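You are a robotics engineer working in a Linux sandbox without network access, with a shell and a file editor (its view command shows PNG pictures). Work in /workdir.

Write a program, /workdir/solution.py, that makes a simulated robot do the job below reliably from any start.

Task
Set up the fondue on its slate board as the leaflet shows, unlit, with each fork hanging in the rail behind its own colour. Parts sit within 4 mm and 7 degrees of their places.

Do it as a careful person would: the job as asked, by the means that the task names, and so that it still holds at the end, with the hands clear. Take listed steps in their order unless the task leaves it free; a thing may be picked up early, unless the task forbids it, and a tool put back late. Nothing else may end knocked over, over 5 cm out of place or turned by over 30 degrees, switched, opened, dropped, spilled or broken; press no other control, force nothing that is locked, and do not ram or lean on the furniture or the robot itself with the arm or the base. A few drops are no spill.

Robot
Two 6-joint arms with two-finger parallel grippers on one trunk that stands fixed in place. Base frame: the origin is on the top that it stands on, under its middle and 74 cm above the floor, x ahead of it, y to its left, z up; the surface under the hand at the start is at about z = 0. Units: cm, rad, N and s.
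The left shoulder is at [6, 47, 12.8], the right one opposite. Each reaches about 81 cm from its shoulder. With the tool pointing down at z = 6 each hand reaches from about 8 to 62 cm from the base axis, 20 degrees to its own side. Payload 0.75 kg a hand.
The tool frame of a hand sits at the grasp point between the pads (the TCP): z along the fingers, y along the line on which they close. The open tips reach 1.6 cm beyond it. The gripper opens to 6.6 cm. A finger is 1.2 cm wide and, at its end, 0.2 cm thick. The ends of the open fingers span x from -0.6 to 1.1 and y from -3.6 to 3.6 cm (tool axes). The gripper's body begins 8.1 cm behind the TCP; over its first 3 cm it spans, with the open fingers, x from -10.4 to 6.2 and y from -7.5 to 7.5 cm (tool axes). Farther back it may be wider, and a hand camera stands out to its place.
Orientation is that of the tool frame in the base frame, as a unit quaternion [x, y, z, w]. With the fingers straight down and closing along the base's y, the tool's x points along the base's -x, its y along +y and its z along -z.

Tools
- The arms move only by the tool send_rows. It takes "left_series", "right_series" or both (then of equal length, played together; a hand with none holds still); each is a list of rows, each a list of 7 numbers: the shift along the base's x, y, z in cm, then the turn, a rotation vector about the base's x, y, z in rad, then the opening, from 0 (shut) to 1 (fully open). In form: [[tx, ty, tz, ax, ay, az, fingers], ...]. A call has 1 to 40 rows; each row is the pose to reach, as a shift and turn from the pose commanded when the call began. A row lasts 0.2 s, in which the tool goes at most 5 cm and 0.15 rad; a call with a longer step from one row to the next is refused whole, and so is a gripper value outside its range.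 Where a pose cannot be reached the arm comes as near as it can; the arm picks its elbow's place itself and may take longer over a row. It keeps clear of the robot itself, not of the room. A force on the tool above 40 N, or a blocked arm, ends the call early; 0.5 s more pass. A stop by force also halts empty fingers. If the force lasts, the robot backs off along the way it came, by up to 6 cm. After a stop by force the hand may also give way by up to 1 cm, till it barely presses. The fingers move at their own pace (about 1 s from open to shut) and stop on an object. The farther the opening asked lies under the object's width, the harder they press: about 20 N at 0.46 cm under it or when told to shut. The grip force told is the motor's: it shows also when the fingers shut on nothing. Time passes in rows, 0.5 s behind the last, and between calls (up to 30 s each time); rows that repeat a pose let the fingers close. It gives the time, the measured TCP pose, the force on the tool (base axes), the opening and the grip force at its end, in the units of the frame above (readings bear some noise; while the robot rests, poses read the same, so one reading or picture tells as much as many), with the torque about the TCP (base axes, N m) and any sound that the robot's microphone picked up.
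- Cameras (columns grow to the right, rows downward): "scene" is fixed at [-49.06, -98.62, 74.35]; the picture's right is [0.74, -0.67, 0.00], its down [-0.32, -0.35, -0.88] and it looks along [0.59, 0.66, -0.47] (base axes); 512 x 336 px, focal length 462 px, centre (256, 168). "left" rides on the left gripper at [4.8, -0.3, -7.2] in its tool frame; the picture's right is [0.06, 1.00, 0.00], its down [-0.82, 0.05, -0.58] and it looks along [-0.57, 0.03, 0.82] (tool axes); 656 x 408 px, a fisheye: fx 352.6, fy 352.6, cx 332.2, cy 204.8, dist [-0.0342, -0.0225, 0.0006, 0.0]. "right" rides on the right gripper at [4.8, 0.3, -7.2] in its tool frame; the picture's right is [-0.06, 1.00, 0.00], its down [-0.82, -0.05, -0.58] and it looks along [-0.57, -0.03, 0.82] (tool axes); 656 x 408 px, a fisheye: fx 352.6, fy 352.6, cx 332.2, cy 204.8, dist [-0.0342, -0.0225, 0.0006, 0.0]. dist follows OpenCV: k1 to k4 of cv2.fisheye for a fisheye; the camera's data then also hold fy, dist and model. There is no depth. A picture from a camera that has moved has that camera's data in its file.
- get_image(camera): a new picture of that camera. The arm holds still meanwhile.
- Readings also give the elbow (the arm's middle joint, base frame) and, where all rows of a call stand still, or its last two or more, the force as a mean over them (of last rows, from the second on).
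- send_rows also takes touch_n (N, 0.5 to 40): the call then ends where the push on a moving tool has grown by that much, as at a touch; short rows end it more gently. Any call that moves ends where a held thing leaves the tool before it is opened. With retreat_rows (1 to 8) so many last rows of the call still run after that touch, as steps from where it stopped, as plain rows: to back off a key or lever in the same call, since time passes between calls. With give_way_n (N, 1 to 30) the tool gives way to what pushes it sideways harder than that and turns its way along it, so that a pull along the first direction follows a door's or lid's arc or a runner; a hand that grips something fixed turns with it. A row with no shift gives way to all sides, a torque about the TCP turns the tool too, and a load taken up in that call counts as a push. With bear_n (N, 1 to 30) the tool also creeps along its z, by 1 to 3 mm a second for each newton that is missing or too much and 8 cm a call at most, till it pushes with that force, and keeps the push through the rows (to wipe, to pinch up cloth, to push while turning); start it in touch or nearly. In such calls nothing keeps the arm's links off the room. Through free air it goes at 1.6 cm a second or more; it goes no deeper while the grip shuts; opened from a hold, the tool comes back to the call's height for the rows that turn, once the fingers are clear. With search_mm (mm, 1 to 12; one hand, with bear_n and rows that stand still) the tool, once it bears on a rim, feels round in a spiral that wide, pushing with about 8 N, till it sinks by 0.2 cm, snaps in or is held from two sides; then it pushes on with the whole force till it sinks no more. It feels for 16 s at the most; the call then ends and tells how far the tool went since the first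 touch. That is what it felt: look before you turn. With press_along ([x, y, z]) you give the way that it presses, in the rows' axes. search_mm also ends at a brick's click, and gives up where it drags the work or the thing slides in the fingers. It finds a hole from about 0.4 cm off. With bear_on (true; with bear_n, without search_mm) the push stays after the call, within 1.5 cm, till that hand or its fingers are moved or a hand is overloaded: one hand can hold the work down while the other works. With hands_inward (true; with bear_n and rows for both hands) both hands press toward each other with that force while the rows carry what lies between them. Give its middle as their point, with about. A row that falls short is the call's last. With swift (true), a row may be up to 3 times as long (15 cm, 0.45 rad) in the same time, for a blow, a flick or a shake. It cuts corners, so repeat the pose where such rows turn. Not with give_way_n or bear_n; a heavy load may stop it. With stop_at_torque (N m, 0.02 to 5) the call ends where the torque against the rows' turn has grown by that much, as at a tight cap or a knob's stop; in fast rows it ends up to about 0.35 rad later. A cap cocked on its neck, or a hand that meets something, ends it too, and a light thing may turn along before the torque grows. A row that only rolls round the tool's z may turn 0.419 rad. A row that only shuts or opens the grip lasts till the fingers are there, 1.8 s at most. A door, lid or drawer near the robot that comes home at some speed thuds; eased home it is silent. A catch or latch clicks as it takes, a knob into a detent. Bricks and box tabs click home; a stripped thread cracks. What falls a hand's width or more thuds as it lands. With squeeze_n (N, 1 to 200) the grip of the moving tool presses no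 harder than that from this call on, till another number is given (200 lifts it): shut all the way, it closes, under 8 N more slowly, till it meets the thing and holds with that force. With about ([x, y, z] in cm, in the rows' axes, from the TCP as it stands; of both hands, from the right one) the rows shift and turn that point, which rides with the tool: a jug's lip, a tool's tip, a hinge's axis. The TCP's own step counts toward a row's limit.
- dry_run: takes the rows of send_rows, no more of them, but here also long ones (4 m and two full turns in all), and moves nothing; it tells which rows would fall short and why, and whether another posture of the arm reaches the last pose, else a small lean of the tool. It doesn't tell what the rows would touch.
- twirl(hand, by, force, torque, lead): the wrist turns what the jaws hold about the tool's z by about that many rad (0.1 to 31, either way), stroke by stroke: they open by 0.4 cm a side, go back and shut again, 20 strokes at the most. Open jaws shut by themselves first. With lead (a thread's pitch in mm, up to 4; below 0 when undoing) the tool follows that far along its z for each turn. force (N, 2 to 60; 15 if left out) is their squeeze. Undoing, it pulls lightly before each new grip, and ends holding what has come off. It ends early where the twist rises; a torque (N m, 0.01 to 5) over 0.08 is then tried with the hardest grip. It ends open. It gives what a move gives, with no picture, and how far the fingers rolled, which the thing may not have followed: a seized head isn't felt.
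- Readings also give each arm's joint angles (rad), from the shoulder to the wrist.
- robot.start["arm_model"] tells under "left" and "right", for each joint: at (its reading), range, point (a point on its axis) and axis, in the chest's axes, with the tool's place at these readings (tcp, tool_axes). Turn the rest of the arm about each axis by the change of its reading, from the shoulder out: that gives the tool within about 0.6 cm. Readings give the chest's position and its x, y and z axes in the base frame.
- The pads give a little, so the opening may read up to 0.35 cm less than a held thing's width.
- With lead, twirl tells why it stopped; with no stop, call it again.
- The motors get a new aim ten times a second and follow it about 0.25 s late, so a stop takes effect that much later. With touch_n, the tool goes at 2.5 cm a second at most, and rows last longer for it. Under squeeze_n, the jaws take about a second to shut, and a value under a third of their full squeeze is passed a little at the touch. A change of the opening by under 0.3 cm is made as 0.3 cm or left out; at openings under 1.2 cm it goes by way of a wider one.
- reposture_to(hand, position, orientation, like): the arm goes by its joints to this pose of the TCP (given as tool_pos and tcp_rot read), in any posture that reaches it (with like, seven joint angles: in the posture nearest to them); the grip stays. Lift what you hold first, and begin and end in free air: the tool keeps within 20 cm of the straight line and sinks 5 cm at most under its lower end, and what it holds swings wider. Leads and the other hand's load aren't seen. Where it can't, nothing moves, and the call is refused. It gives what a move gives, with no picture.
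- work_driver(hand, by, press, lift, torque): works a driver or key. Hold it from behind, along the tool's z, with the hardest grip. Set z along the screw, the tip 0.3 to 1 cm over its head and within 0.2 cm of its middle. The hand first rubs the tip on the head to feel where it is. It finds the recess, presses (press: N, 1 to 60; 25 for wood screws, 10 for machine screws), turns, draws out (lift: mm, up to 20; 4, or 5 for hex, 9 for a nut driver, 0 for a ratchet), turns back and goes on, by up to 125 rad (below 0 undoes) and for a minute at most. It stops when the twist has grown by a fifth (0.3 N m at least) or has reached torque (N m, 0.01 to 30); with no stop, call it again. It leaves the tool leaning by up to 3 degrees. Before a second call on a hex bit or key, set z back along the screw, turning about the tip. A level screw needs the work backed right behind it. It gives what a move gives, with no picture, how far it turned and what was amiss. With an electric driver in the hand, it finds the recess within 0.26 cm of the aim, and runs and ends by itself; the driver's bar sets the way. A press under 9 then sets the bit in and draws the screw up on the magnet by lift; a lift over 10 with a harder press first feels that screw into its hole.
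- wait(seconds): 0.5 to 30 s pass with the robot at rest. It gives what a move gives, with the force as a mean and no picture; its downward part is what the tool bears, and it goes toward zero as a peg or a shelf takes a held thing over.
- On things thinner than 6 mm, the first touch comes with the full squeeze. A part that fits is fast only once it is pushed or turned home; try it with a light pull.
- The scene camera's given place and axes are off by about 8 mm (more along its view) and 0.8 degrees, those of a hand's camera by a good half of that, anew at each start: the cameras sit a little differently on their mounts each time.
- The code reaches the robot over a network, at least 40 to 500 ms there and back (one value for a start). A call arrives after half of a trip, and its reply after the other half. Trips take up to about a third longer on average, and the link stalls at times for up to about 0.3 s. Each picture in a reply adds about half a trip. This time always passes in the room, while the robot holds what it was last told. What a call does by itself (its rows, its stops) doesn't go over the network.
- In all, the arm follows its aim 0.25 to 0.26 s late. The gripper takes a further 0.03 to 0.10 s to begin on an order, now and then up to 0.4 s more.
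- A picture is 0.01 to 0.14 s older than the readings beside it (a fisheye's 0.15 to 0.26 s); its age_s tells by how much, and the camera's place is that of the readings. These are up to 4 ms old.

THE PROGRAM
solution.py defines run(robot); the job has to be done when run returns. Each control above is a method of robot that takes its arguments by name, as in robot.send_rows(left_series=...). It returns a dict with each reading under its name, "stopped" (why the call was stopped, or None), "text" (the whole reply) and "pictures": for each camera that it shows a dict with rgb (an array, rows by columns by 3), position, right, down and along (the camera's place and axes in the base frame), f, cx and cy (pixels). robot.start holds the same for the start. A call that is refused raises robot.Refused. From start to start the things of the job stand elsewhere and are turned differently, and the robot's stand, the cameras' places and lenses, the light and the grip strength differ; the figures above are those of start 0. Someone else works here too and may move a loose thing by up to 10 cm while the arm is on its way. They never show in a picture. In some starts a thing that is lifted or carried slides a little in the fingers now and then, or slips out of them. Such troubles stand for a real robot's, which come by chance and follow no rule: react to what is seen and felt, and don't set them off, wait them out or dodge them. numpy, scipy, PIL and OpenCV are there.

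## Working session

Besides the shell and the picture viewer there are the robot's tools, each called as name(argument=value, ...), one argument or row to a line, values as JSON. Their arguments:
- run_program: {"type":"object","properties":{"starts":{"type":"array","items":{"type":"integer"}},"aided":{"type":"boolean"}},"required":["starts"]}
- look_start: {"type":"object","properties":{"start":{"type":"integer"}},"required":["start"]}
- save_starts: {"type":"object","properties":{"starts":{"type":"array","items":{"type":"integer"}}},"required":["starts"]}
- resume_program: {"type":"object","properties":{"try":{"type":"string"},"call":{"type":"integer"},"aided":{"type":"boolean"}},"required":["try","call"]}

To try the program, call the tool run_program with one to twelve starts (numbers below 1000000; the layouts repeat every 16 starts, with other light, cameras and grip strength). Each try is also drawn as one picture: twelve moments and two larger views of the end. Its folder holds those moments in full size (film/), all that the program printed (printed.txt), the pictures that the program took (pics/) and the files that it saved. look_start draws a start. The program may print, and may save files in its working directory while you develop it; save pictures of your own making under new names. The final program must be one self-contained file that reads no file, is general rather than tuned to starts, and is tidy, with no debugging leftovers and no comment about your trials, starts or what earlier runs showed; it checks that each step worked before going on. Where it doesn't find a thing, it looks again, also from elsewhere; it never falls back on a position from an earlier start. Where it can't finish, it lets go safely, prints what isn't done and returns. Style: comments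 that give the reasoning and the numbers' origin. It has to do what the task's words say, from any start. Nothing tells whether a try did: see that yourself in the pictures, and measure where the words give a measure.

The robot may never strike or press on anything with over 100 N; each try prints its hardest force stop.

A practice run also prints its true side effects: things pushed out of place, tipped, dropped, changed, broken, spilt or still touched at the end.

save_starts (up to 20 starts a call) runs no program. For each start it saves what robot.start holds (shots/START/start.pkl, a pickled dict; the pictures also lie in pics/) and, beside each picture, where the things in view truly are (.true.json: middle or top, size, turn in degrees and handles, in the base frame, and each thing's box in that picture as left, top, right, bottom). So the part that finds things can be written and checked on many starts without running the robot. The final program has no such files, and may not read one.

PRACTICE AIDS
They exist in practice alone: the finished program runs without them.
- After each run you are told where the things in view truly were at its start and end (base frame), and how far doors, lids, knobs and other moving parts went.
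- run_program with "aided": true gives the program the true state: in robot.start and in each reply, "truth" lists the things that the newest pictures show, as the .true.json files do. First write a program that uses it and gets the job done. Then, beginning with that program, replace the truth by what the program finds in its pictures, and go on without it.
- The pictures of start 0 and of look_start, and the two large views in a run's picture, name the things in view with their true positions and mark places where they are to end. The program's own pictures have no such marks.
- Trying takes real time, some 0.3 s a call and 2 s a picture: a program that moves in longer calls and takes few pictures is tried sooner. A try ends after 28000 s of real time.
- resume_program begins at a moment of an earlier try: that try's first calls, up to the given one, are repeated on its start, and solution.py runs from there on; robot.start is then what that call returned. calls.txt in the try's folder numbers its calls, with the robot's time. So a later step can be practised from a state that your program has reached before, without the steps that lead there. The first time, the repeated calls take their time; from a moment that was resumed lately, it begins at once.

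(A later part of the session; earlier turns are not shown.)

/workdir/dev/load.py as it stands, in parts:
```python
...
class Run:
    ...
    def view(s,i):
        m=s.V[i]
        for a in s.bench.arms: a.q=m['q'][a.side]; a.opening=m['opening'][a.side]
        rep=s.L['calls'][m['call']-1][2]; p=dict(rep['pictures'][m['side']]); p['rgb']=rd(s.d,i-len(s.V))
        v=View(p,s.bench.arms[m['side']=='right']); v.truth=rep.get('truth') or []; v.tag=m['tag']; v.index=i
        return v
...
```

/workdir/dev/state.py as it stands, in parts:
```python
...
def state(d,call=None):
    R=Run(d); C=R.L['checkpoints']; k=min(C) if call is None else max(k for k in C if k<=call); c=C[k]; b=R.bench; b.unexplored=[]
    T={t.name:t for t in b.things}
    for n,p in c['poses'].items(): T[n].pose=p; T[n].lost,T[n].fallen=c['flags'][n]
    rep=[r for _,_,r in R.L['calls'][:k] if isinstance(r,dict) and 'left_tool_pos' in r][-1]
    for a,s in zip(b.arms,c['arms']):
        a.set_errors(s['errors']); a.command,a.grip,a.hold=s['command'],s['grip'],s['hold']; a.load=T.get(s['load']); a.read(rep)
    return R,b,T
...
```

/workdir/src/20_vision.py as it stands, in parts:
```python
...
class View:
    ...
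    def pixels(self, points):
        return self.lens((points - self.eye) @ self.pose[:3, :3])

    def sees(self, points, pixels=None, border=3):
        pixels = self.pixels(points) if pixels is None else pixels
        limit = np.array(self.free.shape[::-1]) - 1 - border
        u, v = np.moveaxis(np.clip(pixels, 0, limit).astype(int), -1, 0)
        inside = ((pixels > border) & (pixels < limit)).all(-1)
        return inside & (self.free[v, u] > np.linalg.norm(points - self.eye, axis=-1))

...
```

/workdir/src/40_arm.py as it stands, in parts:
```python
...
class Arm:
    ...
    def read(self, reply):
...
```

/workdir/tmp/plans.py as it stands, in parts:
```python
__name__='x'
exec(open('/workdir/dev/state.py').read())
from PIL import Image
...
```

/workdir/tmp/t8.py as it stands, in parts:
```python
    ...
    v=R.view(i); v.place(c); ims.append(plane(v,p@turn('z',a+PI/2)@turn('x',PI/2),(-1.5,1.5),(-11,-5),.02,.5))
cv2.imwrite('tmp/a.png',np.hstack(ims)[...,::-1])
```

View /workdir/tmp/plans16.png

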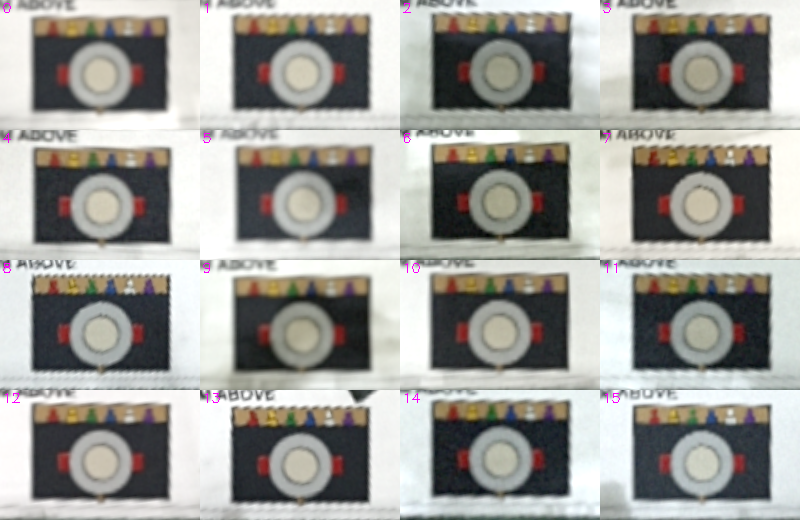

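run_program(
  starts=[32,33,34,35,36,37,38,39,41,45,47,54],
)

```text
start 32: the program ran to its end; ended at 1447 s after 1019 calls; force stops 0; side effects: none; picture: runs/028_start32/film.png
truly, at the start (base frame, cm): fondue board middle [41.3, 3.6, 6.3], turned -89.0 degrees; burner holder middle [13.3, 4.3, 1.1], turned -38.0 degrees; fuel tin middle [25.7, 3.4, 1.6], turned 113.0 degrees; flame regulator middle [22.5, -9.7, 0.9], turned -116.0 degrees; pot stand middle [36.6, 27.4, 3.5], turned -95.0 degrees; fondue pot middle [54.8, 33.8, 3.6], turned -109.0 degrees; splash guard middle [27.8, 49.7, 1.1], turned 148.0 degrees; fondue fork middle [34.3, -33.7, 1.8], turned -89.0 degrees; fondue fork middle [34.0, -21.1, 1.8], turned -89.0 degrees; fondue fork middle [34.5, -42.1, 1.8], turned -89.0 degrees; fondue fork middle [34.1, -25.3, 1.8], turned -89.0 degrees; fondue fork middle [34.4, -37.9, 1.8], turned -89.0 degrees; fondue fork middle [34.2, -29.5, 1.8], turned -89.0 degrees; fork rest middle [35.6, -31.5, 0.8], turned -89.0 degrees; leaflet middle [70.8, -31.2, 13.3], turned -83.0 degrees
truly, at the end (base frame, cm): fondue board middle [41.3, 3.6, 6.3], turned -89.0 degrees; burner holder middle [39.1, 3.4, 2.5], turned 22.0 degrees; fuel tin middle [39.1, 3.5, 3.4], turned 85.0 degrees; flame regulator middle [36.5, 3.5, 5.0], turned -179.0 degrees; pot stand middle [39.0, 3.5, 4.9], turned 151.0 degrees; fondue pot middle [38.9, 3.6, 11.3], turned -90.0 degrees; splash guard middle [39.0, 3.7, 15.2], turned -47.0 degrees; fondue fork middle [49.4, 13.7, 11.3], turned -88.0 degrees; fondue fork middle [49.6, 9.7, 11.3], turned -89.0 degrees; fondue fork middle [49.6, 5.7, 11.3], turned -88.0 degrees; fondue fork middle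 [49.7, 1.7, 11.3], turned -88.0 degrees; fondue fork middle [49.7, -2.3, 11.3], turned -88.0 degrees; fondue fork middle [49.9, -6.2, 11.3], turned -88.0 degrees; fork rest middle [35.6, -31.5, 0.8], turned -89.0 degrees
The fondue is set up.

start 33: the program ran to its end; ended at 1202 s after 906 calls; force stops 0; side effects: none; picture: runs/028_start33/film.png
truly, at the start (base frame, cm): fondue board middle [42.3, -3.2, 6.3], turned -92.0 degrees; burner holder middle [23.7, -11.4, 1.1], turned 31.0 degrees; fuel tin middle [13.2, -13.9, 1.6], turned 177.0 degrees; flame regulator middle [11.4, 5.8, 0.9], turned 110.0 degrees; pot stand middle [22.0, 24.5, 3.5], turned 66.0 degrees; fondue pot middle [43.6, 24.6, 3.6], turned 143.0 degrees; splash guard middle [30.2, 47.4, 1.1], turned -4.0 degrees; fondue fork middle [32.5, -37.6, 1.8], turned -87.0 degrees; fondue fork middle [31.7, -25.0, 1.8], turned -87.0 degrees; fondue fork middle [33.0, -46.0, 1.8], turned -87.0 degrees; fondue fork middle [32.0, -29.2, 1.8], turned -87.0 degrees; fondue fork middle [32.7, -41.8, 1.8], turned -87.0 degrees; fondue fork middle [32.2, -33.4, 1.8], turned -87.0 degrees; fork rest middle [33.6, -35.4, 0.8], turned -87.0 degrees
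truly, at the end (base frame, cm): fondue board middle [42.3, -3.2, 6.3], turned -92.0 degrees; burner holder middle [40.1, -3.1, 2.5], turned 104.0 degrees; fuel tin middle [40.1, -3.1, 3.4], turned 45.0 degrees; flame regulator middle [37.5, -3.0, 5.0], turned 179.0 degrees; pot stand middle [40.1, -3.1, 4.9], turned -92.0 degrees; fondue pot middle [40.1, -3.0, 11.3], turned 88.0 degrees; splash guard middle [40.1, -3.0, 15.2], turned -174.0 degrees; fondue fork middle [50.9, 6.6, 11.3], turned -92.0 degrees; fondue fork middle [50.9, 2.6, 11.3], turned -91.0 degrees; fondue fork middle [50.8, -1.4, 11.3], turned -92.0 degrees; fondue fork middle [50.6, -5.4, 11.3], turned -92.0 degrees; fondue fork middle [50.5, -9.4, 11.3], turned -91.0 degrees; fondue fork middle [50.4, -13.4, 11.3], turned -91.0 degrees; fork rest middle [33.6, -35.4, 0.8], turned -87.0 degrees
Setback: the fuel tin is not where it was.
The fondue is set up.

start 34: the program ran to its end; ended at 1536 s after 1207 calls; force stops 0; side effects: none; picture: runs/028_start34/film.png
truly, at the start (base frame, cm): fondue board middle [48.4, -1.3, 6.3], turned -2.0 degrees; burner holder middle [34.4, 19.1, 1.1], turned -102.0 degrees; fuel tin middle [17.4, 8.6, 1.6], turned -6.0 degrees; flame regulator middle [23.5, -9.4, 0.9], turned -25.0 degrees; pot stand middle [18.4, 23.1, 3.5], turned 166.0 degrees; fondue pot middle [47.9, 31.5, 3.6], turned -176.0 degrees; splash guard middle [27.5, 41.3, 1.1], turned -133.0 degrees; fondue fork middle [28.3, -37.8, 1.8], turned -68.0 degrees; fondue fork middle [23.5, -26.1, 1.8], turned -68.0 degrees; fondue fork middle [31.5, -45.6, 1.8], turned -68.0 degrees; fondue fork middle [25.1, -30.0, 1.8], turned -68.0 degrees; fondue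 fork middle [29.9, -41.7, 1.8], turned -68.0 degrees; fondue fork middle [26.7, -33.9, 1.8], turned -68.0 degrees; fork rest middle [28.7, -35.3, 0.8], turned -68.0 degrees; leaflet middle [60.9, -39.1, 13.3], turned -82.0 degrees
truly, at the end (base frame, cm): fondue board middle [48.4, -1.3, 6.3], turned -2.0 degrees; burner holder middle [48.3, -3.5, 2.5], turned -100.0 degrees; fuel tin middle [48.2, -3.5, 3.4], turned -55.0 degrees; flame regulator middle [48.1, -6.2, 5.0], turned -93.0 degrees; pot stand middle [48.3, -3.5, 4.9], turned 118.0 degrees; fondue pot middle [48.2, -3.4, 11.3], turned 178.0 degrees; splash guard middle [48.1, -3.5, 15.2], turned 135.0 degrees; fondue fork middle [38.6, 7.3, 11.3], turned -1.0 degrees; fondue fork middle [42.6, 7.3, 11.3], turned -2.0 degrees; fondue fork middle [46.6, 7.2, 11.3], turned -2.0 degrees; fondue fork middle [50.6, 7.0, 11.3], turned -2.0 degrees; fondue fork middle [54.5, 7.0, 11.3], turned -1.0 degrees; fondue fork middle [58.5, 6.8, 11.3], turned -2.0 degrees; fork rest middle [28.7, -35.3, 0.8], turned -68.0 degrees; leaflet middle [60.9, -39.1, 13.3], turned -82.0 degrees
Setback: the left arm finds no free way.
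Setback: the left arm finds no free way.
The fondue is set up.

start 35: the program ran to its end; ended at 1176 s after 902 calls; force stops 0; side effects: none; picture: runs/028_start35/film.png
truly, at the start (base frame, cm): fondue board middle [36.2, 0.8, 6.3], turned -95.0 degrees; burner holder middle [32.3, 22.3, 1.1], turned 112.0 degrees; fuel tin middle [12.9, 11.4, 1.6], turned -114.0 degrees; flame regulator middle [15.5, -2.5, 0.9], turned -112.0 degrees; pot stand middle [10.2, 27.4, 3.5], turned -143.0 degrees; fondue pot middle [53.4, 31.0, 3.6], turned 46.0 degrees; splash guard middle [29.9, 42.5, 1.1], turned 99.0 degrees; fondue fork middle [36.9, -32.8, 1.8], turned -90.0 degrees; fondue fork middle [36.9, -20.2, 1.8], turned -90.0 degrees; fondue fork middle [36.9, -41.2, 1.8], turned -90.0 degrees; fondue fork middle [36.9, -24.4, 1.8], turned -90.0 degrees; fondue fork middle [36.9, -37.0, 1.8], turned -90.0 degrees; fondue fork middle [36.9, -28.6, 1.8], turned -90.0 degrees; fork rest middle [38.2, -30.7, 0.8], turned -90.0 degrees; leaflet middle [65.0, -31.6, 13.3], turned -85.0 degrees
truly, at the end (base frame, cm): fondue board middle [36.2, 0.8, 6.3], turned -95.0 degrees; burner holder middle [34.1, 1.0, 2.5], turned 161.0 degrees; fuel tin middle [34.1, 1.0, 3.4], turned 14.0 degrees; flame regulator middle [31.4, 1.2, 5.0], turned 175.0 degrees; pot stand middle [34.0, 1.0, 4.9], turned 25.0 degrees; fondue pot middle [33.9, 1.1, 11.3], turned 84.0 degrees; splash guard middle [33.8, 1.1, 15.2], turned -87.0 degrees; fondue fork middle [45.5, 9.9, 11.3], turned -95.0 degrees; fondue fork middle [45.1, 5.9, 11.3], turned -95.0 degrees; fondue fork middle [44.7, 2.0, 11.3], turned -95.0 degrees; fondue fork middle [44.4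, -2.0, 11.3], turned -95.0 degrees; fondue fork middle [44.0, -6.0, 11.3], turned -95.0 degrees; fondue fork middle [43.6, -10.0, 11.3], turned -95.0 degrees; fork rest middle [38.2, -30.8, 0.8], turned -90.0 degrees
Setback: the burner holder is not where it was.
The fondue is set up.

start 36: the program ran to its end; ended at 1264 s after 843 calls; force stops 0; side effects: none; picture: runs/028_start36/film.png
truly, at the start (base frame, cm): fondue board middle [41.5, -10.5, 6.3], turned -91.0 degrees; burner holder middle [19.6, -1.9, 1.1], turned -173.0 degrees; fuel tin middle [18.5, 11.6, 1.6], turned -99.0 degrees; flame regulator middle [18.7, -22.6, 0.9], turned -68.0 degrees; pot stand middle [29.5, 13.5, 3.5], turned -85.0 degrees; fondue pot middle [53.6, 22.6, 3.6], turned 152.0 degrees; splash guard middle [23.4, 29.8, 1.1], turned -12.0 degrees; fondue fork middle [41.5, -46.5, 1.8], turned -73.0 degrees; fondue fork middle [37.9, -34.4, 1.8], turned -73.0 degrees; fondue fork middle [43.9, -54.5, 1.8], turned -73.0 degrees; fondue fork middle [39.1, -38.4, 1.8], turned -73.0 degrees; fondue fork middle [42.7, -50.5, 1.8], turned -73.0 degrees; fondue fork middle [40.3, -42.4, 1.8], turned -73.0 degrees; fork rest middle [42.2, -44.1, 0.8], turned -73.0 degrees; leaflet middle [67.3, -36.3, 13.3], turned -90.0 degrees
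truly, at the end (base frame, cm): fondue board middle [41.5, -10.5, 6.3], turned -91.0 degrees; burner holder middle [39.4, -10.4, 2.5], turned -145.0 degrees; fuel tin middle [39.3, -10.5, 3.4], turned -175.0 degrees; flame regulator middle [36.8, -10.5, 5.0], turned 179.0 degrees; pot stand middle [39.4, -10.5, 4.9], turned -91.0 degrees; fondue pot middle [39.4, -10.4, 11.3], turned 89.0 degrees; splash guard middle [39.4, -10.4, 15.2], turned -120.0 degrees; fondue fork middle [50.1, -0.6, 11.3], turned -90.0 degrees; fondue fork middle [50.0, -4.6, 11.3], turned -90.0 degrees; fondue fork middle [50.0, -8.6, 11.3], turned -90.0 degrees; fondue fork middle [50.0, -12.6, 11.3], turned -90.0 degrees; fondue fork middle [49.8, -16.6, 11.3], turned -89.0 degrees; fondue fork middle [49.8, -20.5, 11.3], turned -90.0 degrees; fork rest middle [42.2, -44.1, 0.8], turned -73.0 degrees
The fondue is set up.

start 37: the program ran to its end; ended at 1431 s after 1080 calls; force stops 0; side effects: none; picture: runs/028_start37/film.png
truly, at the start (base frame, cm): fondue board middle [35.5, 5.5, 6.3], turned -89.0 degrees; burner holder middle [14.9, 8.8, 1.1], turned 106.0 degrees; fuel tin middle [17.5, 0.8, 1.6], turned -178.0 degrees; flame regulator middle [12.9, -7.9, 0.9], turned 171.0 degrees; pot stand middle [8.6, 21.2, 3.5], turned -101.0 degrees; fondue pot middle [46.8, 36.8, 3.6], turned -165.0 degrees; splash guard middle [27.9, 56.6, 1.1], turned 171.0 degrees; fondue fork middle [37.7, -27.9, 1.8], turned -91.0 degrees; fondue fork middle [37.9, -15.3, 1.8], turned -91.0 degrees; fondue fork middle [37.6, -36.3, 1.8], turned -91.0 degrees; fondue fork middle [37.8, -19.5, 1.8], turned -91.0 degrees; fondue fork middle [37.6, -32.1, 1.8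], turned -91.0 degrees; fondue fork middle [37.7, -23.7, 1.8], turned -91.0 degrees; fork rest middle [39.0, -25.8, 0.8], turned -91.0 degrees; leaflet middle [64.0, -27.8, 13.3], turned -82.0 degrees
truly, at the end (base frame, cm): fondue board middle [35.5, 5.5, 6.3], turned -89.0 degrees; burner holder middle [33.4, 5.4, 2.5], turned 30.0 degrees; fuel tin middle [33.3, 5.4, 3.4], turned -14.0 degrees; flame regulator middle [30.7, 5.5, 5.0], turned -179.0 degrees; pot stand middle [33.3, 5.4, 4.9], turned 151.0 degrees; fondue pot middle [33.2, 5.4, 11.3], turned 90.0 degrees; splash guard middle [33.2, 5.4, 15.2], turned -141.0 degrees; fondue fork middle [43.7, 15.8, 11.3], turned -89.0 degrees; fondue fork middle [43.8, 11.8, 11.3], turned -89.0 degrees; fondue fork middle [43.9, 7.7, 11.3], turned -88.0 degrees; fondue fork middle [44.0, 3.7, 11.3], turned -88.0 degrees; fondue fork middle [44.1, -0.3, 11.3], turned -88.0 degrees; fondue fork middle [44.2, -4.2, 11.3], turned -88.0 degrees; fork rest middle [39.0, -25.8, 0.8], turned -91.0 degrees
The fondue is set up.

start 38: the program ran to its end; ended at 1234 s after 961 calls; force stops 0; side effects: none; picture: runs/028_start38/film.png
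truly, at the start (base frame, cm): fondue board middle [39.9, -3.5, 6.3], turned -91.0 degrees; burner holder middle [18.0, 10.2, 1.1], turned -14.0 degrees; fuel tin middle [14.7, -9.3, 1.6], turned 145.0 degrees; flame regulator middle [23.7, -7.3, 0.9], turned -88.0 degrees; pot stand middle [29.5, 19.5, 3.5], turned -91.0 degrees; fondue pot middle [48.6, 26.1, 3.6], turned -53.0 degrees; splash guard middle [27.2, 44.5, 1.1], turned 165.0 degrees; fondue fork middle [28.5, -38.3, 1.8], turned -71.0 degrees; fondue fork middle [24.3, -26.4, 1.8], turned -71.0 degrees; fondue fork middle [31.3, -46.2, 1.8], turned -71.0 degrees; fondue fork middle [25.7, -30.3, 1.8], turned -71.0 degrees; fondue fork middle [29.9, -42.2, 1.8], turned -71.0 degrees; fondue fork middle [27.1, -34.3, 1.8], turned -71.0 degrees; fork rest middle [29.0, -35.8, 0.8], turned -71.0 degrees; leaflet middle [65.0, -34.7, 13.3], turned -81.0 degrees
truly, at the end (base frame, cm): fondue board middle [39.9, -3.5, 6.3], turned -91.0 degrees; burner holder middle [37.7, -3.5, 2.5], turned -77.0 degrees; fuel tin middle [37.6, -3.5, 3.4], turned 25.0 degrees; flame regulator middle [35.0, -3.4, 5.0], turned 179.0 degrees; pot stand middle [37.7, -3.5, 4.9], turned 149.0 degrees; fondue pot middle [37.6, -3.6, 11.3], turned -92.0 degrees; splash guard middle [37.5, -3.6, 15.2], turned 10.0 degrees; fondue fork middle [48.5, 6.3, 11.3], turned -91.0 degrees; fondue fork middle [48.5, 2.4, 11.3], turned -91.0 degrees; fondue fork middle [48.3, -1.7, 11.3], turned -91.0 degrees; fondue fork middle [48.2, -5.7, 11.3], turned -91.0 degrees; fondue fork middle [48.2, -9.6, 11.3], turned -91.0 degrees; fondue fork middle [48.1, -13.6, 11.3], turned -91.0 degrees; fork rest middle [29.0, -35.8, 0.8],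 turned -71.0 degrees
Setback: the splash guard has slipped out.
The fondue is set up.

start 39: the program ran to its end; ended at 1595 s after 986 calls; force stops 0; side effects: none; picture: runs/028_start39/film.png
truly, at the start (base frame, cm): fondue board middle [37.5, 6.2, 6.3], turned -90.0 degrees; burner holder middle [13.9, 8.8, 1.1], turned -151.0 degrees; fuel tin middle [21.9, 18.2, 1.6], turned 137.0 degrees; flame regulator middle [14.6, -3.1, 0.9], turned 172.0 degrees; pot stand middle [30.2, 34.2, 3.5], turned -176.0 degrees; fondue pot middle [48.5, 40.4, 3.6], turned -62.0 degrees; splash guard middle [27.5, 53.8, 1.1], turned -74.0 degrees; fondue fork middle [29.9, -26.0, 1.8], turned -97.0 degrees; fondue fork middle [31.5, -13.5, 1.8], turned -97.0 degrees; fondue fork middle [28.9, -34.4, 1.8], turned -97.0 degrees; fondue fork middle [31.0, -17.7, 1.8], turned -97.0 degrees; fondue fork middle [29.4, -30.2, 1.8], turned -97.0 degrees; fondue fork middle [30.4, -21.9, 1.8], turned -97.0 degrees; fork rest middle [31.5, -24.1, 0.8], turned -97.0 degrees; leaflet middle [54.1, -32.9, 13.3], turned -88.0 degrees
truly, at the end (base frame, cm): fondue board middle [37.5, 6.2, 6.3], turned -90.0 degrees; burner holder middle [35.3, 6.1, 2.5], turned -31.0 degrees; fuel tin middle [27.0, 25.0, 2.5], turned 4.0 degrees; flame regulator middle [14.6, -3.1, 0.9], turned 172.0 degrees; pot stand middle [30.2, 34.2, 3.5], turned -176.0 degrees; fondue pot middle [48.5, 40.4, 3.6], turned -62.0 degrees; splash guard middle [27.5, 53.8, 1.1], turned -74.0 degrees; fondue fork middle [45.8, 16.2, 11.3], turned -90.0 degrees; fondue fork middle [45.8, 12.2, 11.3], turned -90.0 degrees; fondue fork middle [45.9, 8.2, 11.3], turned -90.0 degrees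; fondue fork middle [45.9, 4.2, 11.3], turned -89.0 degrees; fondue fork middle [46.0, 0.3, 11.3], turned -89.0 degrees; fondue fork middle [46.0, -3.7, 11.3], turned -89.0 degrees; leaflet middle [54.1, -32.9, 13.3], turned -88.0 degrees; fork rest middle [31.5, -24.1, 0.8], turned -97.0 degrees
Setback: the fuel tin is not where it was.
Setback: the fuel tin has slipped out.
Setback: the fuel tin is nowhere in sight.
Setback: the fuel tin is nowhere in sight.
Setback: the fuel tin is nowhere in sight.
Not in place: fuel tin, flame regulator, pot stand, fondue pot, splash guard.

start 41: the program ran to its end; ended at 1475 s after 1081 calls; force stops 1, the hardest at 40 N; side effects: none; picture: runs/028_start41/film.png
truly, at the start (base frame, cm): fondue board middle [41.9, 5.3, 6.3], turned -91.0 degrees; burner holder middle [17.3, 12.9, 1.1], turned 148.0 degrees; fuel tin middle [14.7, 28.7, 1.6], turned -1.0 degrees; flame regulator middle [23.1, 1.3, 0.9], turned 139.0 degrees; pot stand middle [26.8, 28.0, 3.5], turned -86.0 degrees; fondue pot middle [66.1, 22.1, 3.6], turned 28.0 degrees; splash guard middle [38.6, 54.1, 1.1], turned -180.0 degrees; fondue fork middle [25.2, -27.2, 1.8], turned -112.0 degrees; fondue fork middle [30.0, -15.6, 1.8], turned -112.0 degrees; fondue fork middle [22.0, -35.0, 1.8], turned -112.0 degrees; fondue fork middle [28.4, -19.5, 1.8], turned -112.0 degrees; fondue fork middle [23.6, -31.1, 1.8], turned -112.0 degrees; fondue fork middle [26.8, -23.4, 1.8], turned -112.0 degrees; fork rest middle [27.2, -25.8, 0.8], turned -112.0 degrees; leaflet middle [67.1, -21.0, 13.3], turned -81.0 degrees
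truly, at the end (base frame, cm): fondue board middle [41.9, 5.3, 6.3], turned -91.0 degrees; burner holder middle [39.7, 5.4, 2.5], turned 73.0 degrees; fuel tin middle [39.7, 5.3, 3.4], turned -75.0 degrees; flame regulator middle [37.1, 5.3, 5.0], turned 179.0 degrees; pot stand middle [39.7, 5.3, 4.9], turned 149.0 degrees; fondue pot middle [39.7, 5.2, 11.3], turned 91.0 degrees; splash guard middle [39.8, 5.2, 15.2], turned -1.0 degrees; fondue fork middle [50.5, 15.2, 11.3], turned -91.0 degrees; fondue fork middle [50.5, 11.1, 11.3], turned -92.0 degrees; fondue fork middle [50.4, 7.1, 11.3], turned -92.0 degrees; fondue fork middle [50.3, 3.1, 11.3], turned -91.0 degrees; fondue fork middle [50.2, -0.9, 11.3], turned -91.0 degrees; fondue fork middle [50.1, -4.9, 11.3], turned -91.0 degrees; fork rest middle [27.2, -25.8, 0.8], turned -112.0 degrees
Setback: the fuel tin is not where it was.
Setback: the left arm was stopped.
The fondue is set up.

start 45: the program ran to its end; ended at 1308 s after 1015 calls; force stops 0; side effects: none; picture: runs/028_start45/film.png
truly, at the start (base frame, cm): fondue board middle [46.8, -1.2, 6.3], turned -174.0 degrees; burner holder middle [25.0, -3.7, 1.1], turned -98.0 degrees; fuel tin middle [21.1, 18.6, 1.6], turned 103.0 degrees; flame regulator middle [14.2, 3.0, 0.9], turned -110.0 degrees; pot stand middle [33.9, 21.9, 3.5], turned 119.0 degrees; fondue pot middle [52.9, 22.9, 3.6], turned -65.0 degrees; splash guard middle [28.2, 39.9, 1.1], turned 103.0 degrees; fondue fork middle [26.5, -33.0, 1.8], turned -85.0 degrees; fondue fork middle [25.3, -20.4, 1.8], turned -85.0 degrees; fondue fork middle [27.3, -41.3, 1.8], turned -85.0 degrees; fondue fork middle [25.7, -24.6, 1.8], turned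 -85.0 degrees; fondue fork middle [26.9, -37.2, 1.8], turned -85.0 degrees; fondue fork middle [26.1, -28.8, 1.8], turned -85.0 degrees; fork rest middle [27.6, -30.8, 0.8], turned -85.0 degrees; leaflet middle [57.3, -40.1, 13.3], turned -90.0 degrees
truly, at the end (base frame, cm): fondue board middle [46.8, -1.2, 6.3], turned -174.0 degrees; burner holder middle [46.5, 1.0, 2.5], turned -62.0 degrees; fuel tin middle [46.5, 1.0, 3.4], turned 24.0 degrees; flame regulator middle [46.4, 3.7, 5.0], turned 96.0 degrees; pot stand middle [46.5, 1.0, 4.9], turned 67.0 degrees; fondue pot middle [46.6, 1.1, 11.3], turned 7.0 degrees; splash guard middle [46.5, 0.9, 15.2], turned -28.0 degrees; fondue fork middle [57.6, -8.4, 11.3], turned 6.0 degrees; fondue fork middle [53.7, -8.9, 11.3], turned 7.0 degrees; fondue fork middle [49.7, -9.3, 11.3], turned 6.0 degrees; fondue fork middle [45.7, -9.8, 11.3], turned 6.0 degrees; fondue fork middle [41.8, -10.2, 11.3], turned 6.0 degrees; fondue fork middle [37.8, -10.6, 11.3], turned 6.0 degrees; fork rest middle [27.5, -30.7, 0.8], turned -85.0 degrees; leaflet middle [57.3, -40.1, 13.3], turned -90.0 degrees
The fondue is set up.

start 47: the program ran to its end; ended at 1455 s after 935 calls; force stops 0; side effects: none; picture: runs/028_start47/film.png
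truly, at the start (base frame, cm): fondue board middle [44.0, 4.1, 6.3], turned 177.0 degrees; burner holder middle [16.4, 11.1, 1.1], turned 20.0 degrees; fuel tin middle [21.0, -0.3, 1.6], turned 24.0 degrees; flame regulator middle [37.3, -13.0, 0.9], turned 8.0 degrees; pot stand middle [26.7, 25.0, 3.5], turned -89.0 degrees; fondue pot middle [47.8, 31.6, 3.6], turned -151.0 degrees; splash guard middle [26.9, 45.3, 1.1], turned 72.0 degrees; fondue fork middle [31.6, -33.4, 1.8], turned -85.0 degrees; fondue fork middle [30.5, -20.8, 1.8], turned -85.0 degrees; fondue fork middle [32.3, -41.8, 1.8], turned -85.0 degrees; fondue fork middle [30.9, -25.0, 1.8], turned -85.0 degrees; fondue fork middle [31.9, -37.6, 1.8], turned -85.0 degrees; fondue fork middle [31.2, -29.2, 1.8], turned -85.0 degrees; fork rest middle [32.7, -31.2, 0.8], turned -85.0 degrees; leaflet middle [58.9, -31.5, 13.3], turned -98.0 degrees
truly, at the end (base frame, cm): fondue board middle [44.0, 4.1, 6.3], turned 177.0 degrees; burner holder middle [44.0, 6.3, 2.5], turned 153.0 degrees; fuel tin middle [44.1, 6.3, 3.4], turned 35.0 degrees; flame regulator middle [44.3, 8.9, 5.0], turned 86.0 degrees; pot stand middle [44.0, 6.4, 4.9], turned 57.0 degrees; fondue pot middle [44.0, 6.4, 11.3], turned 177.0 degrees; splash guard middle [43.9, 6.3, 15.2], turned 160.0 degrees; fondue fork middle [53.5, -4.8, 11.3], turned -3.0 degrees; fondue fork middle [49.6, -4.6, 11.3], turned -3.0 degrees; fondue fork middle [45.5, -4.4, 11.3], turned -3.0 degrees; fondue fork middle [41.6, -4.2, 11.3], turned -3.0 degrees; fondue fork middle [37.5, -4.0, 11.3], turned -2.0 degrees; fondue fork middle [33.6, -3.8, 11.3], turned -3.0 degrees; fork rest middle [32.7, -31.2, 0.8], turned -85.0 degrees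; leaflet middle [58.9, -31.5, 13.3], turned -98.0 degrees
The fondue is set up.

start 54: the program ran to its end; ended at 1410 s after 950 calls; force stops 0; side effects: none; picture: runs/028_start54/film.png
truly, at the start (base frame, cm): fondue board middle [39.9, -3.5, 6.3], turned -91.0 degrees; burner holder middle [18.0, 10.2, 1.1], turned -14.0 degrees; fuel tin middle [14.7, -9.3, 1.6], turned 145.0 degrees; flame regulator middle [23.7, -7.3, 0.9], turned -88.0 degrees; pot stand middle [29.5, 19.5, 3.5], turned -91.0 degrees; fondue pot middle [48.6, 26.1, 3.6], turned -53.0 degrees; splash guard middle [27.2, 44.5, 1.1], turned 165.0 degrees; fondue fork middle [28.5, -38.3, 1.8], turned -71.0 degrees; fondue fork middle [24.3, -26.4, 1.8], turned -71.0 degrees; fondue fork middle [31.3, -46.2, 1.8], turned -71.0 degrees; fondue fork middle [25.7, -30.3, 1.8], turned -71.0 degrees; fondue fork middle [29.9, -42.2, 1.8], turned -71.0 degrees; fondue fork middle [27.1, -34.3, 1.8], turned -71.0 degrees; fork rest middle [29.0, -35.8, 0.8], turned -71.0 degrees; leaflet middle [65.0, -34.7, 13.3], turned -81.0 degrees
truly, at the end (base frame, cm): fondue board middle [39.9, -3.5, 6.3], turned -91.0 degrees; burner holder middle [37.7, -3.4, 2.5], turned -80.0 degrees; fuel tin middle [37.7, -3.5, 3.4], turned 24.0 degrees; flame regulator middle [35.2, -3.3, 5.0], turned 179.0 degrees; pot stand middle [37.7, -3.4, 4.9], turned 149.0 degrees; fondue pot middle [37.6, -3.5, 11.3], turned -91.0 degrees; splash guard middle [37.7, -3.5, 15.2], turned 29.0 degrees; fondue fork middle [48.4, 6.3, 11.3], turned -91.0 degrees; fondue fork middle [48.4, 2.4, 11.3], turned -91.0 degrees; fondue fork middle [48.3, -1.6, 11.3], turned -91.0 degrees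; fondue fork middle [48.3, -5.6, 11.3], turned -90.0 degrees; fondue fork middle [48.2, -9.6, 11.3], turned -91.0 degrees; fondue fork middle [48.2, -13.6, 11.3], turned -91.0 degrees; fork rest middle [29.0, -35.8, 0.8], turned -71.0 degrees
Setback: the splash guard is not where it was.
The fondue is set up.
```

```bash
cd /workdir && f() { sed -E 's/, / /g; s/([[ -])0\./\1./g' | cut -c1-${1:-150}; }; grep -A14 "MOVE fuel tin" runs/028_start39/notes.txt | grep -v "view " | f 230 | head -30; echo; grep -B4 -A2 "TROUBLE" runs/028_start34/notes.txt | grep -v "view " | f; echo; grep -B2 -A1 STOP runs/028_start41/notes.txt | f 300; python3 dev/resume.py 2>&1 | tail -1; cat dev/resume.py dev/x_work.py dev/x_drop.py tmp/x_stack.py
```

```text
[724 v86 1135s] MOVE fuel tin left 1.161 tilt .0 .0 [.0 -2.2 1.8]
[730 v87 1145s]   confirm#55 120 .95 .95 turn [-.0 -.0 -.0] nose [.03 -.08 -.03]
[734 v88 1150s]   confirm#56 120 .07 .07 turn [.0 .0 -.0] nose [.99 -.07 .0]
[734 v88 1150s] TROUBLE the fuel tin is not where it was
[740 v90 1161s]   search fuel tin#57 225 .98 .98 turn [.01 -.0 .0] nose [2.42 9.46 .03]
[740 v90 1161s] MOVE fuel tin left 1.246 tilt 12.0 .0 [.0 -2.2 1.8]
[745 v91 1168s]   confirm#58 120 .92 .92 turn [.0 .0 -.0] nose [.05 -.01 -.01]
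[749 v92 1173s]   confirm#59 120 .98 .98 turn [.0 -.0 -.0] nose [.01 .01 -.0]
[757 v92 1182s]   at grip [-.001 .001 -.001] [-.033 -.027 -.072] .162
[758 v92 1184s]   closed 4.9 [-.002 .0 -.002] [-.023 -.017 -.039]
[761 v92 1188s]   lifted 4.9 [.001 -.003 .008] [.086 -.037 -.043] -.437
[762 v92 1196s] STOP stopped in row 10 (left hand): the held thing left the tool; the commanded pose is now the measured one t: 1195.5 | left_tool_pos: [31.06 19.14 9.48] | left_tcp_rot: [-.091 .993 .021 .076] | left_wrist_force: 
[762 v92 1196s] TROUBLE the fuel tin has slipped out
[837 v115 1322s] TROUBLE the fuel tin is nowhere in sight

[968 v119 1196s]   confirm#75 124 .93 .93 turn [-.0 -.0 .0] nose [.02 -.0 -.02]
[972 v119 1199s]   at grip [-.002 -.004 -.001] [.023 -.034 .001] .38
[973 v119 1201s]   closed 1.62 [.001 .0 -.003] [-.069 -.036 .031]
[976 v119 1203s]   lifted 1.59 [-.003 -.003 .006] [.105 .046 .065] -.778
[976 v119 1203s] TROUBLE the left arm finds no free way
[976 v119 1203s] TROUBLE the left arm finds no free way
[979 v119 1220s]     lower 1.453 [-.055 .018] [.007 .001 -.008] lag .39 owed .0 1.59
[980 v119 1221s]     lower 1.178 [-.037 .03] [.005 -.002 .002] lag .416 owed .0 1.59

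[965 v116 1307s]   closed .38 [-.004 .013 .007] [-.085 .321 -.124]
[968 v116 1312s]   lifted .46 [-.009 -.009 .008] [-.111 -.023 .059] -3.259
[969 v116 1314s] STOP stopped in row 5 (left hand): the force on the tool passed its limit at 40 N (the readings are from after the stop); the commanded pose is now the measured one t: 1313.9 | left_tool_pos: [66.4 27.96 8.98] | left_tcp_rot: [.205 .944 -.012 .256] | left_wrist_force: [3.9 -1.8 -.7]
[969 v116 1314s] TROUBLE the left arm was stopped
IndexError: list index out of range
# usage: resume.py RUN [CALL]  -> tmp/resume.py (defines resumed(robot) and a run that goes on with the work)
import pickle,sys,base64
L=pickle.load(open(sys.argv[1]+'/log.pkl','rb'))
if len(sys.argv)<3:
    print({k:[a['load'] for a in c['arms'] if a['load']] for k,c in L['checkpoints'].items()}); sys.exit()
blob=base64.b64encode(pickle.dumps((L['start'],L['checkpoints'][int(sys.argv[2])]))).decode()
open('/workdir/tmp/resume.py','w').write(f'''
def resumed(robot):
    import base64
    start, c = _pickle.loads(base64.b64decode("{blob}"))
    now = robot.start; robot.start = start; _LOG['start'] = start
    job = Job(robot); bench = job.bench; bench.unexplored = []
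    T = {{t.name: t for t in bench.things}}
    for n, p in c['poses'].items(): T[n].pose = p; T[n].lost, T[n].fallen = c['flags'][n] if 'flags' in c else (p is None, False)
    for n, h in c.get('handled', {{}}).items(): T[n].handled = h
    for a, s in zip(bench.arms, c['arms']):
        a.set_errors(s['errors']); a.command, a.grip, a.hold, a.held_width = s['command'], s['grip'], s['hold'], s['held_width']
        a.load = T.get(s['load']); a.read(now if 'left_tool_pos' in now else robot.wait(seconds=0.5))
    _LOG['errors'] = {{a.side: a.errors.copy() for a in bench.arms}}; _LOG['board'] = bench.board.pose
    return job
''')
def run(robot):
    job = resumed(robot)
    for a in job.bench.arms:
        if a.load: job.setbacks = 1; job.install(a.load)
    job.set_up(); job.finish()
# dev only: let go of each listed part once, some rows after it has been gripped, to practise the recovery
_DROPS = dict(names=None, lo=4, hi=30, budget=None)
_plain_send = Arm.send
def _dropping_send(self, commands):
    if _DROPS['budget'] is None:
        rng = np.random.default_rng(int(abs(_LOG['start']['left_tool_pos'][0]) * 1000) + _DROPS.get('seed', 0))
        _DROPS['budget'] = {p.name: int(rng.integers(_DROPS['lo'], _DROPS['hi'])) for p in _STATE['bench'].parts if any(n in p.name for n in _DROPS['names'])}
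    budget = _DROPS['budget']
    if self.load and self.load.name in budget:
        part = self.load; k = budget[part.name]
        if k < len(commands):
            del budget[part.name]
            _plain_send(self, commands[:k + 1])
            note('DROP', part.name, part.pose[:3, 3].round(1), round(lean(part.pose), 2))
            self.load = None; self.grip = min((part.width + 1.5) / 6.6, 1)
            _plain_send(self, [self.command] * 5)
            self.grip = 0.0; _plain_send(self, [self.command] * 5)
            self.robot.get_image(camera='scene')
            P = [t for t in _STATE['truth'] or [] if t['name'] == ('fondue fork' if isinstance(part, Fork) else part.name)]
            t = P[COLOURS.index(part.colour)] if len(P) == 6 else min(P, key=lambda t: np.linalg.norm(t['centre'][:2] - part.pose[:2, 3]), default=None)
            if t: note('LANDED', len(P), t['centre'], t['yaw'], t['tilt'], t['foot_top_z'], self.opening); print('dropped', part.name, 'from', part.pose[2, 3].round(), 'to', t['centre'], t['tilt'])
            part.lost, part.fallen = True, True
            raise Trouble(f"the {part.name} has slipped out")
        budget[part.name] -= len(commands)
    _plain_send(self, commands)
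Arm.send = _dropping_send
import builtins as _b
def print(*a):
    s = ' '.join(map(str, a))
    if s not in _DROPS.setdefault('said', set()) and 'slipped' not in s: _b.print(s)
    _DROPS['said'].add(s)
_DROPS.update(names=['holder', 'tin', 'regul', 'stand', 'pot', 'guard'], lo=5, hi=20)
_plain_setup = Job.set_up
def _stack_only(self):
    self.forks = []; _plain_setup(self)
Job.set_up = _stack_only
```

```bash
cd /workdir && cat dev/state.py; python3 dev/resume.py runs/028_start39 | cut -c1-300; cat > tmp/a.py <<'E'
__name__='x'
exec(open('/workdir/dev/state.py').read())
from PIL import Image
R,b,T=state('runs/028_start39'); tiles=[]
c=np.array([27,25,2.5])
for i in range(93,len(R.V)):
    v=R.view(i)
    if v.sees(c[None])[0] and np.linalg.norm(v.eye-c)<36:
        u,w=v.pixels(c); im=cv2.getRectSubPix(v.rgb,(110,110),(float(u),float(w))); im=cv2.resize(im,(220,220),interpolation=cv2.INTER_CUBIC).clip(0,255).astype(np.uint8)
        cv2.putText(im,f'{i} {(v.eye-c).round().astype(int)}',(2,12),0,0.45,(255,255,0),1); tiles.append(im)
tiles=tiles[:8]; tiles+=[0*tiles[0]]*(8-len(tiles))
Image.fromarray(np.vstack([np.hstack(tiles[:4]),np.hstack(tiles[4:])])).save('tmp/a.png')
E
OMP_NUM_THREADS=1 python3 tmp/a.py
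```

```text
exec(open('/workdir/dev/load.py').read())
def state(d,call=None):
    R=Run(d); C=R.L['checkpoints']; k=min(C) if call is None else max(k for k in C if k<=call); c=C[k]; b=R.bench; b.unexplored=[]
    T={t.name:t for t in b.things}
    for n,p in c['poses'].items(): T[n].pose=p; T[n].lost,T[n].fallen=c['flags'][n]
    rep=[r for _,_,r in R.L['calls'][:k] if isinstance(r,dict) and 'left_tool_pos' in r][-1]
    for a,s in zip(b.arms,c['arms']):
        a.set_errors(s['errors']); a.command,a.grip,a.hold=s['command'],s['grip'],s['hold']; a.load=T.get(s['load']); a.read(rep)
    return R,b,T
if __name__=='__main__':
    R,b,T=state(sys.argv[1],int(sys.argv[2]) if len(sys.argv)>2 else None)
    print(*[f'{t.name[:6]} {t.pose[:3,3].round(1).tolist()} {np.degrees(heading(t.pose)):.0f};' for t in b.things if t.pose is not None])
{96: [], 170: [], 241: [], 307: [], 379: [], 450: [], 523: [], 590: [], 676: [], 724: [], 734: [], 765: [], 837: [], 912: []}
```

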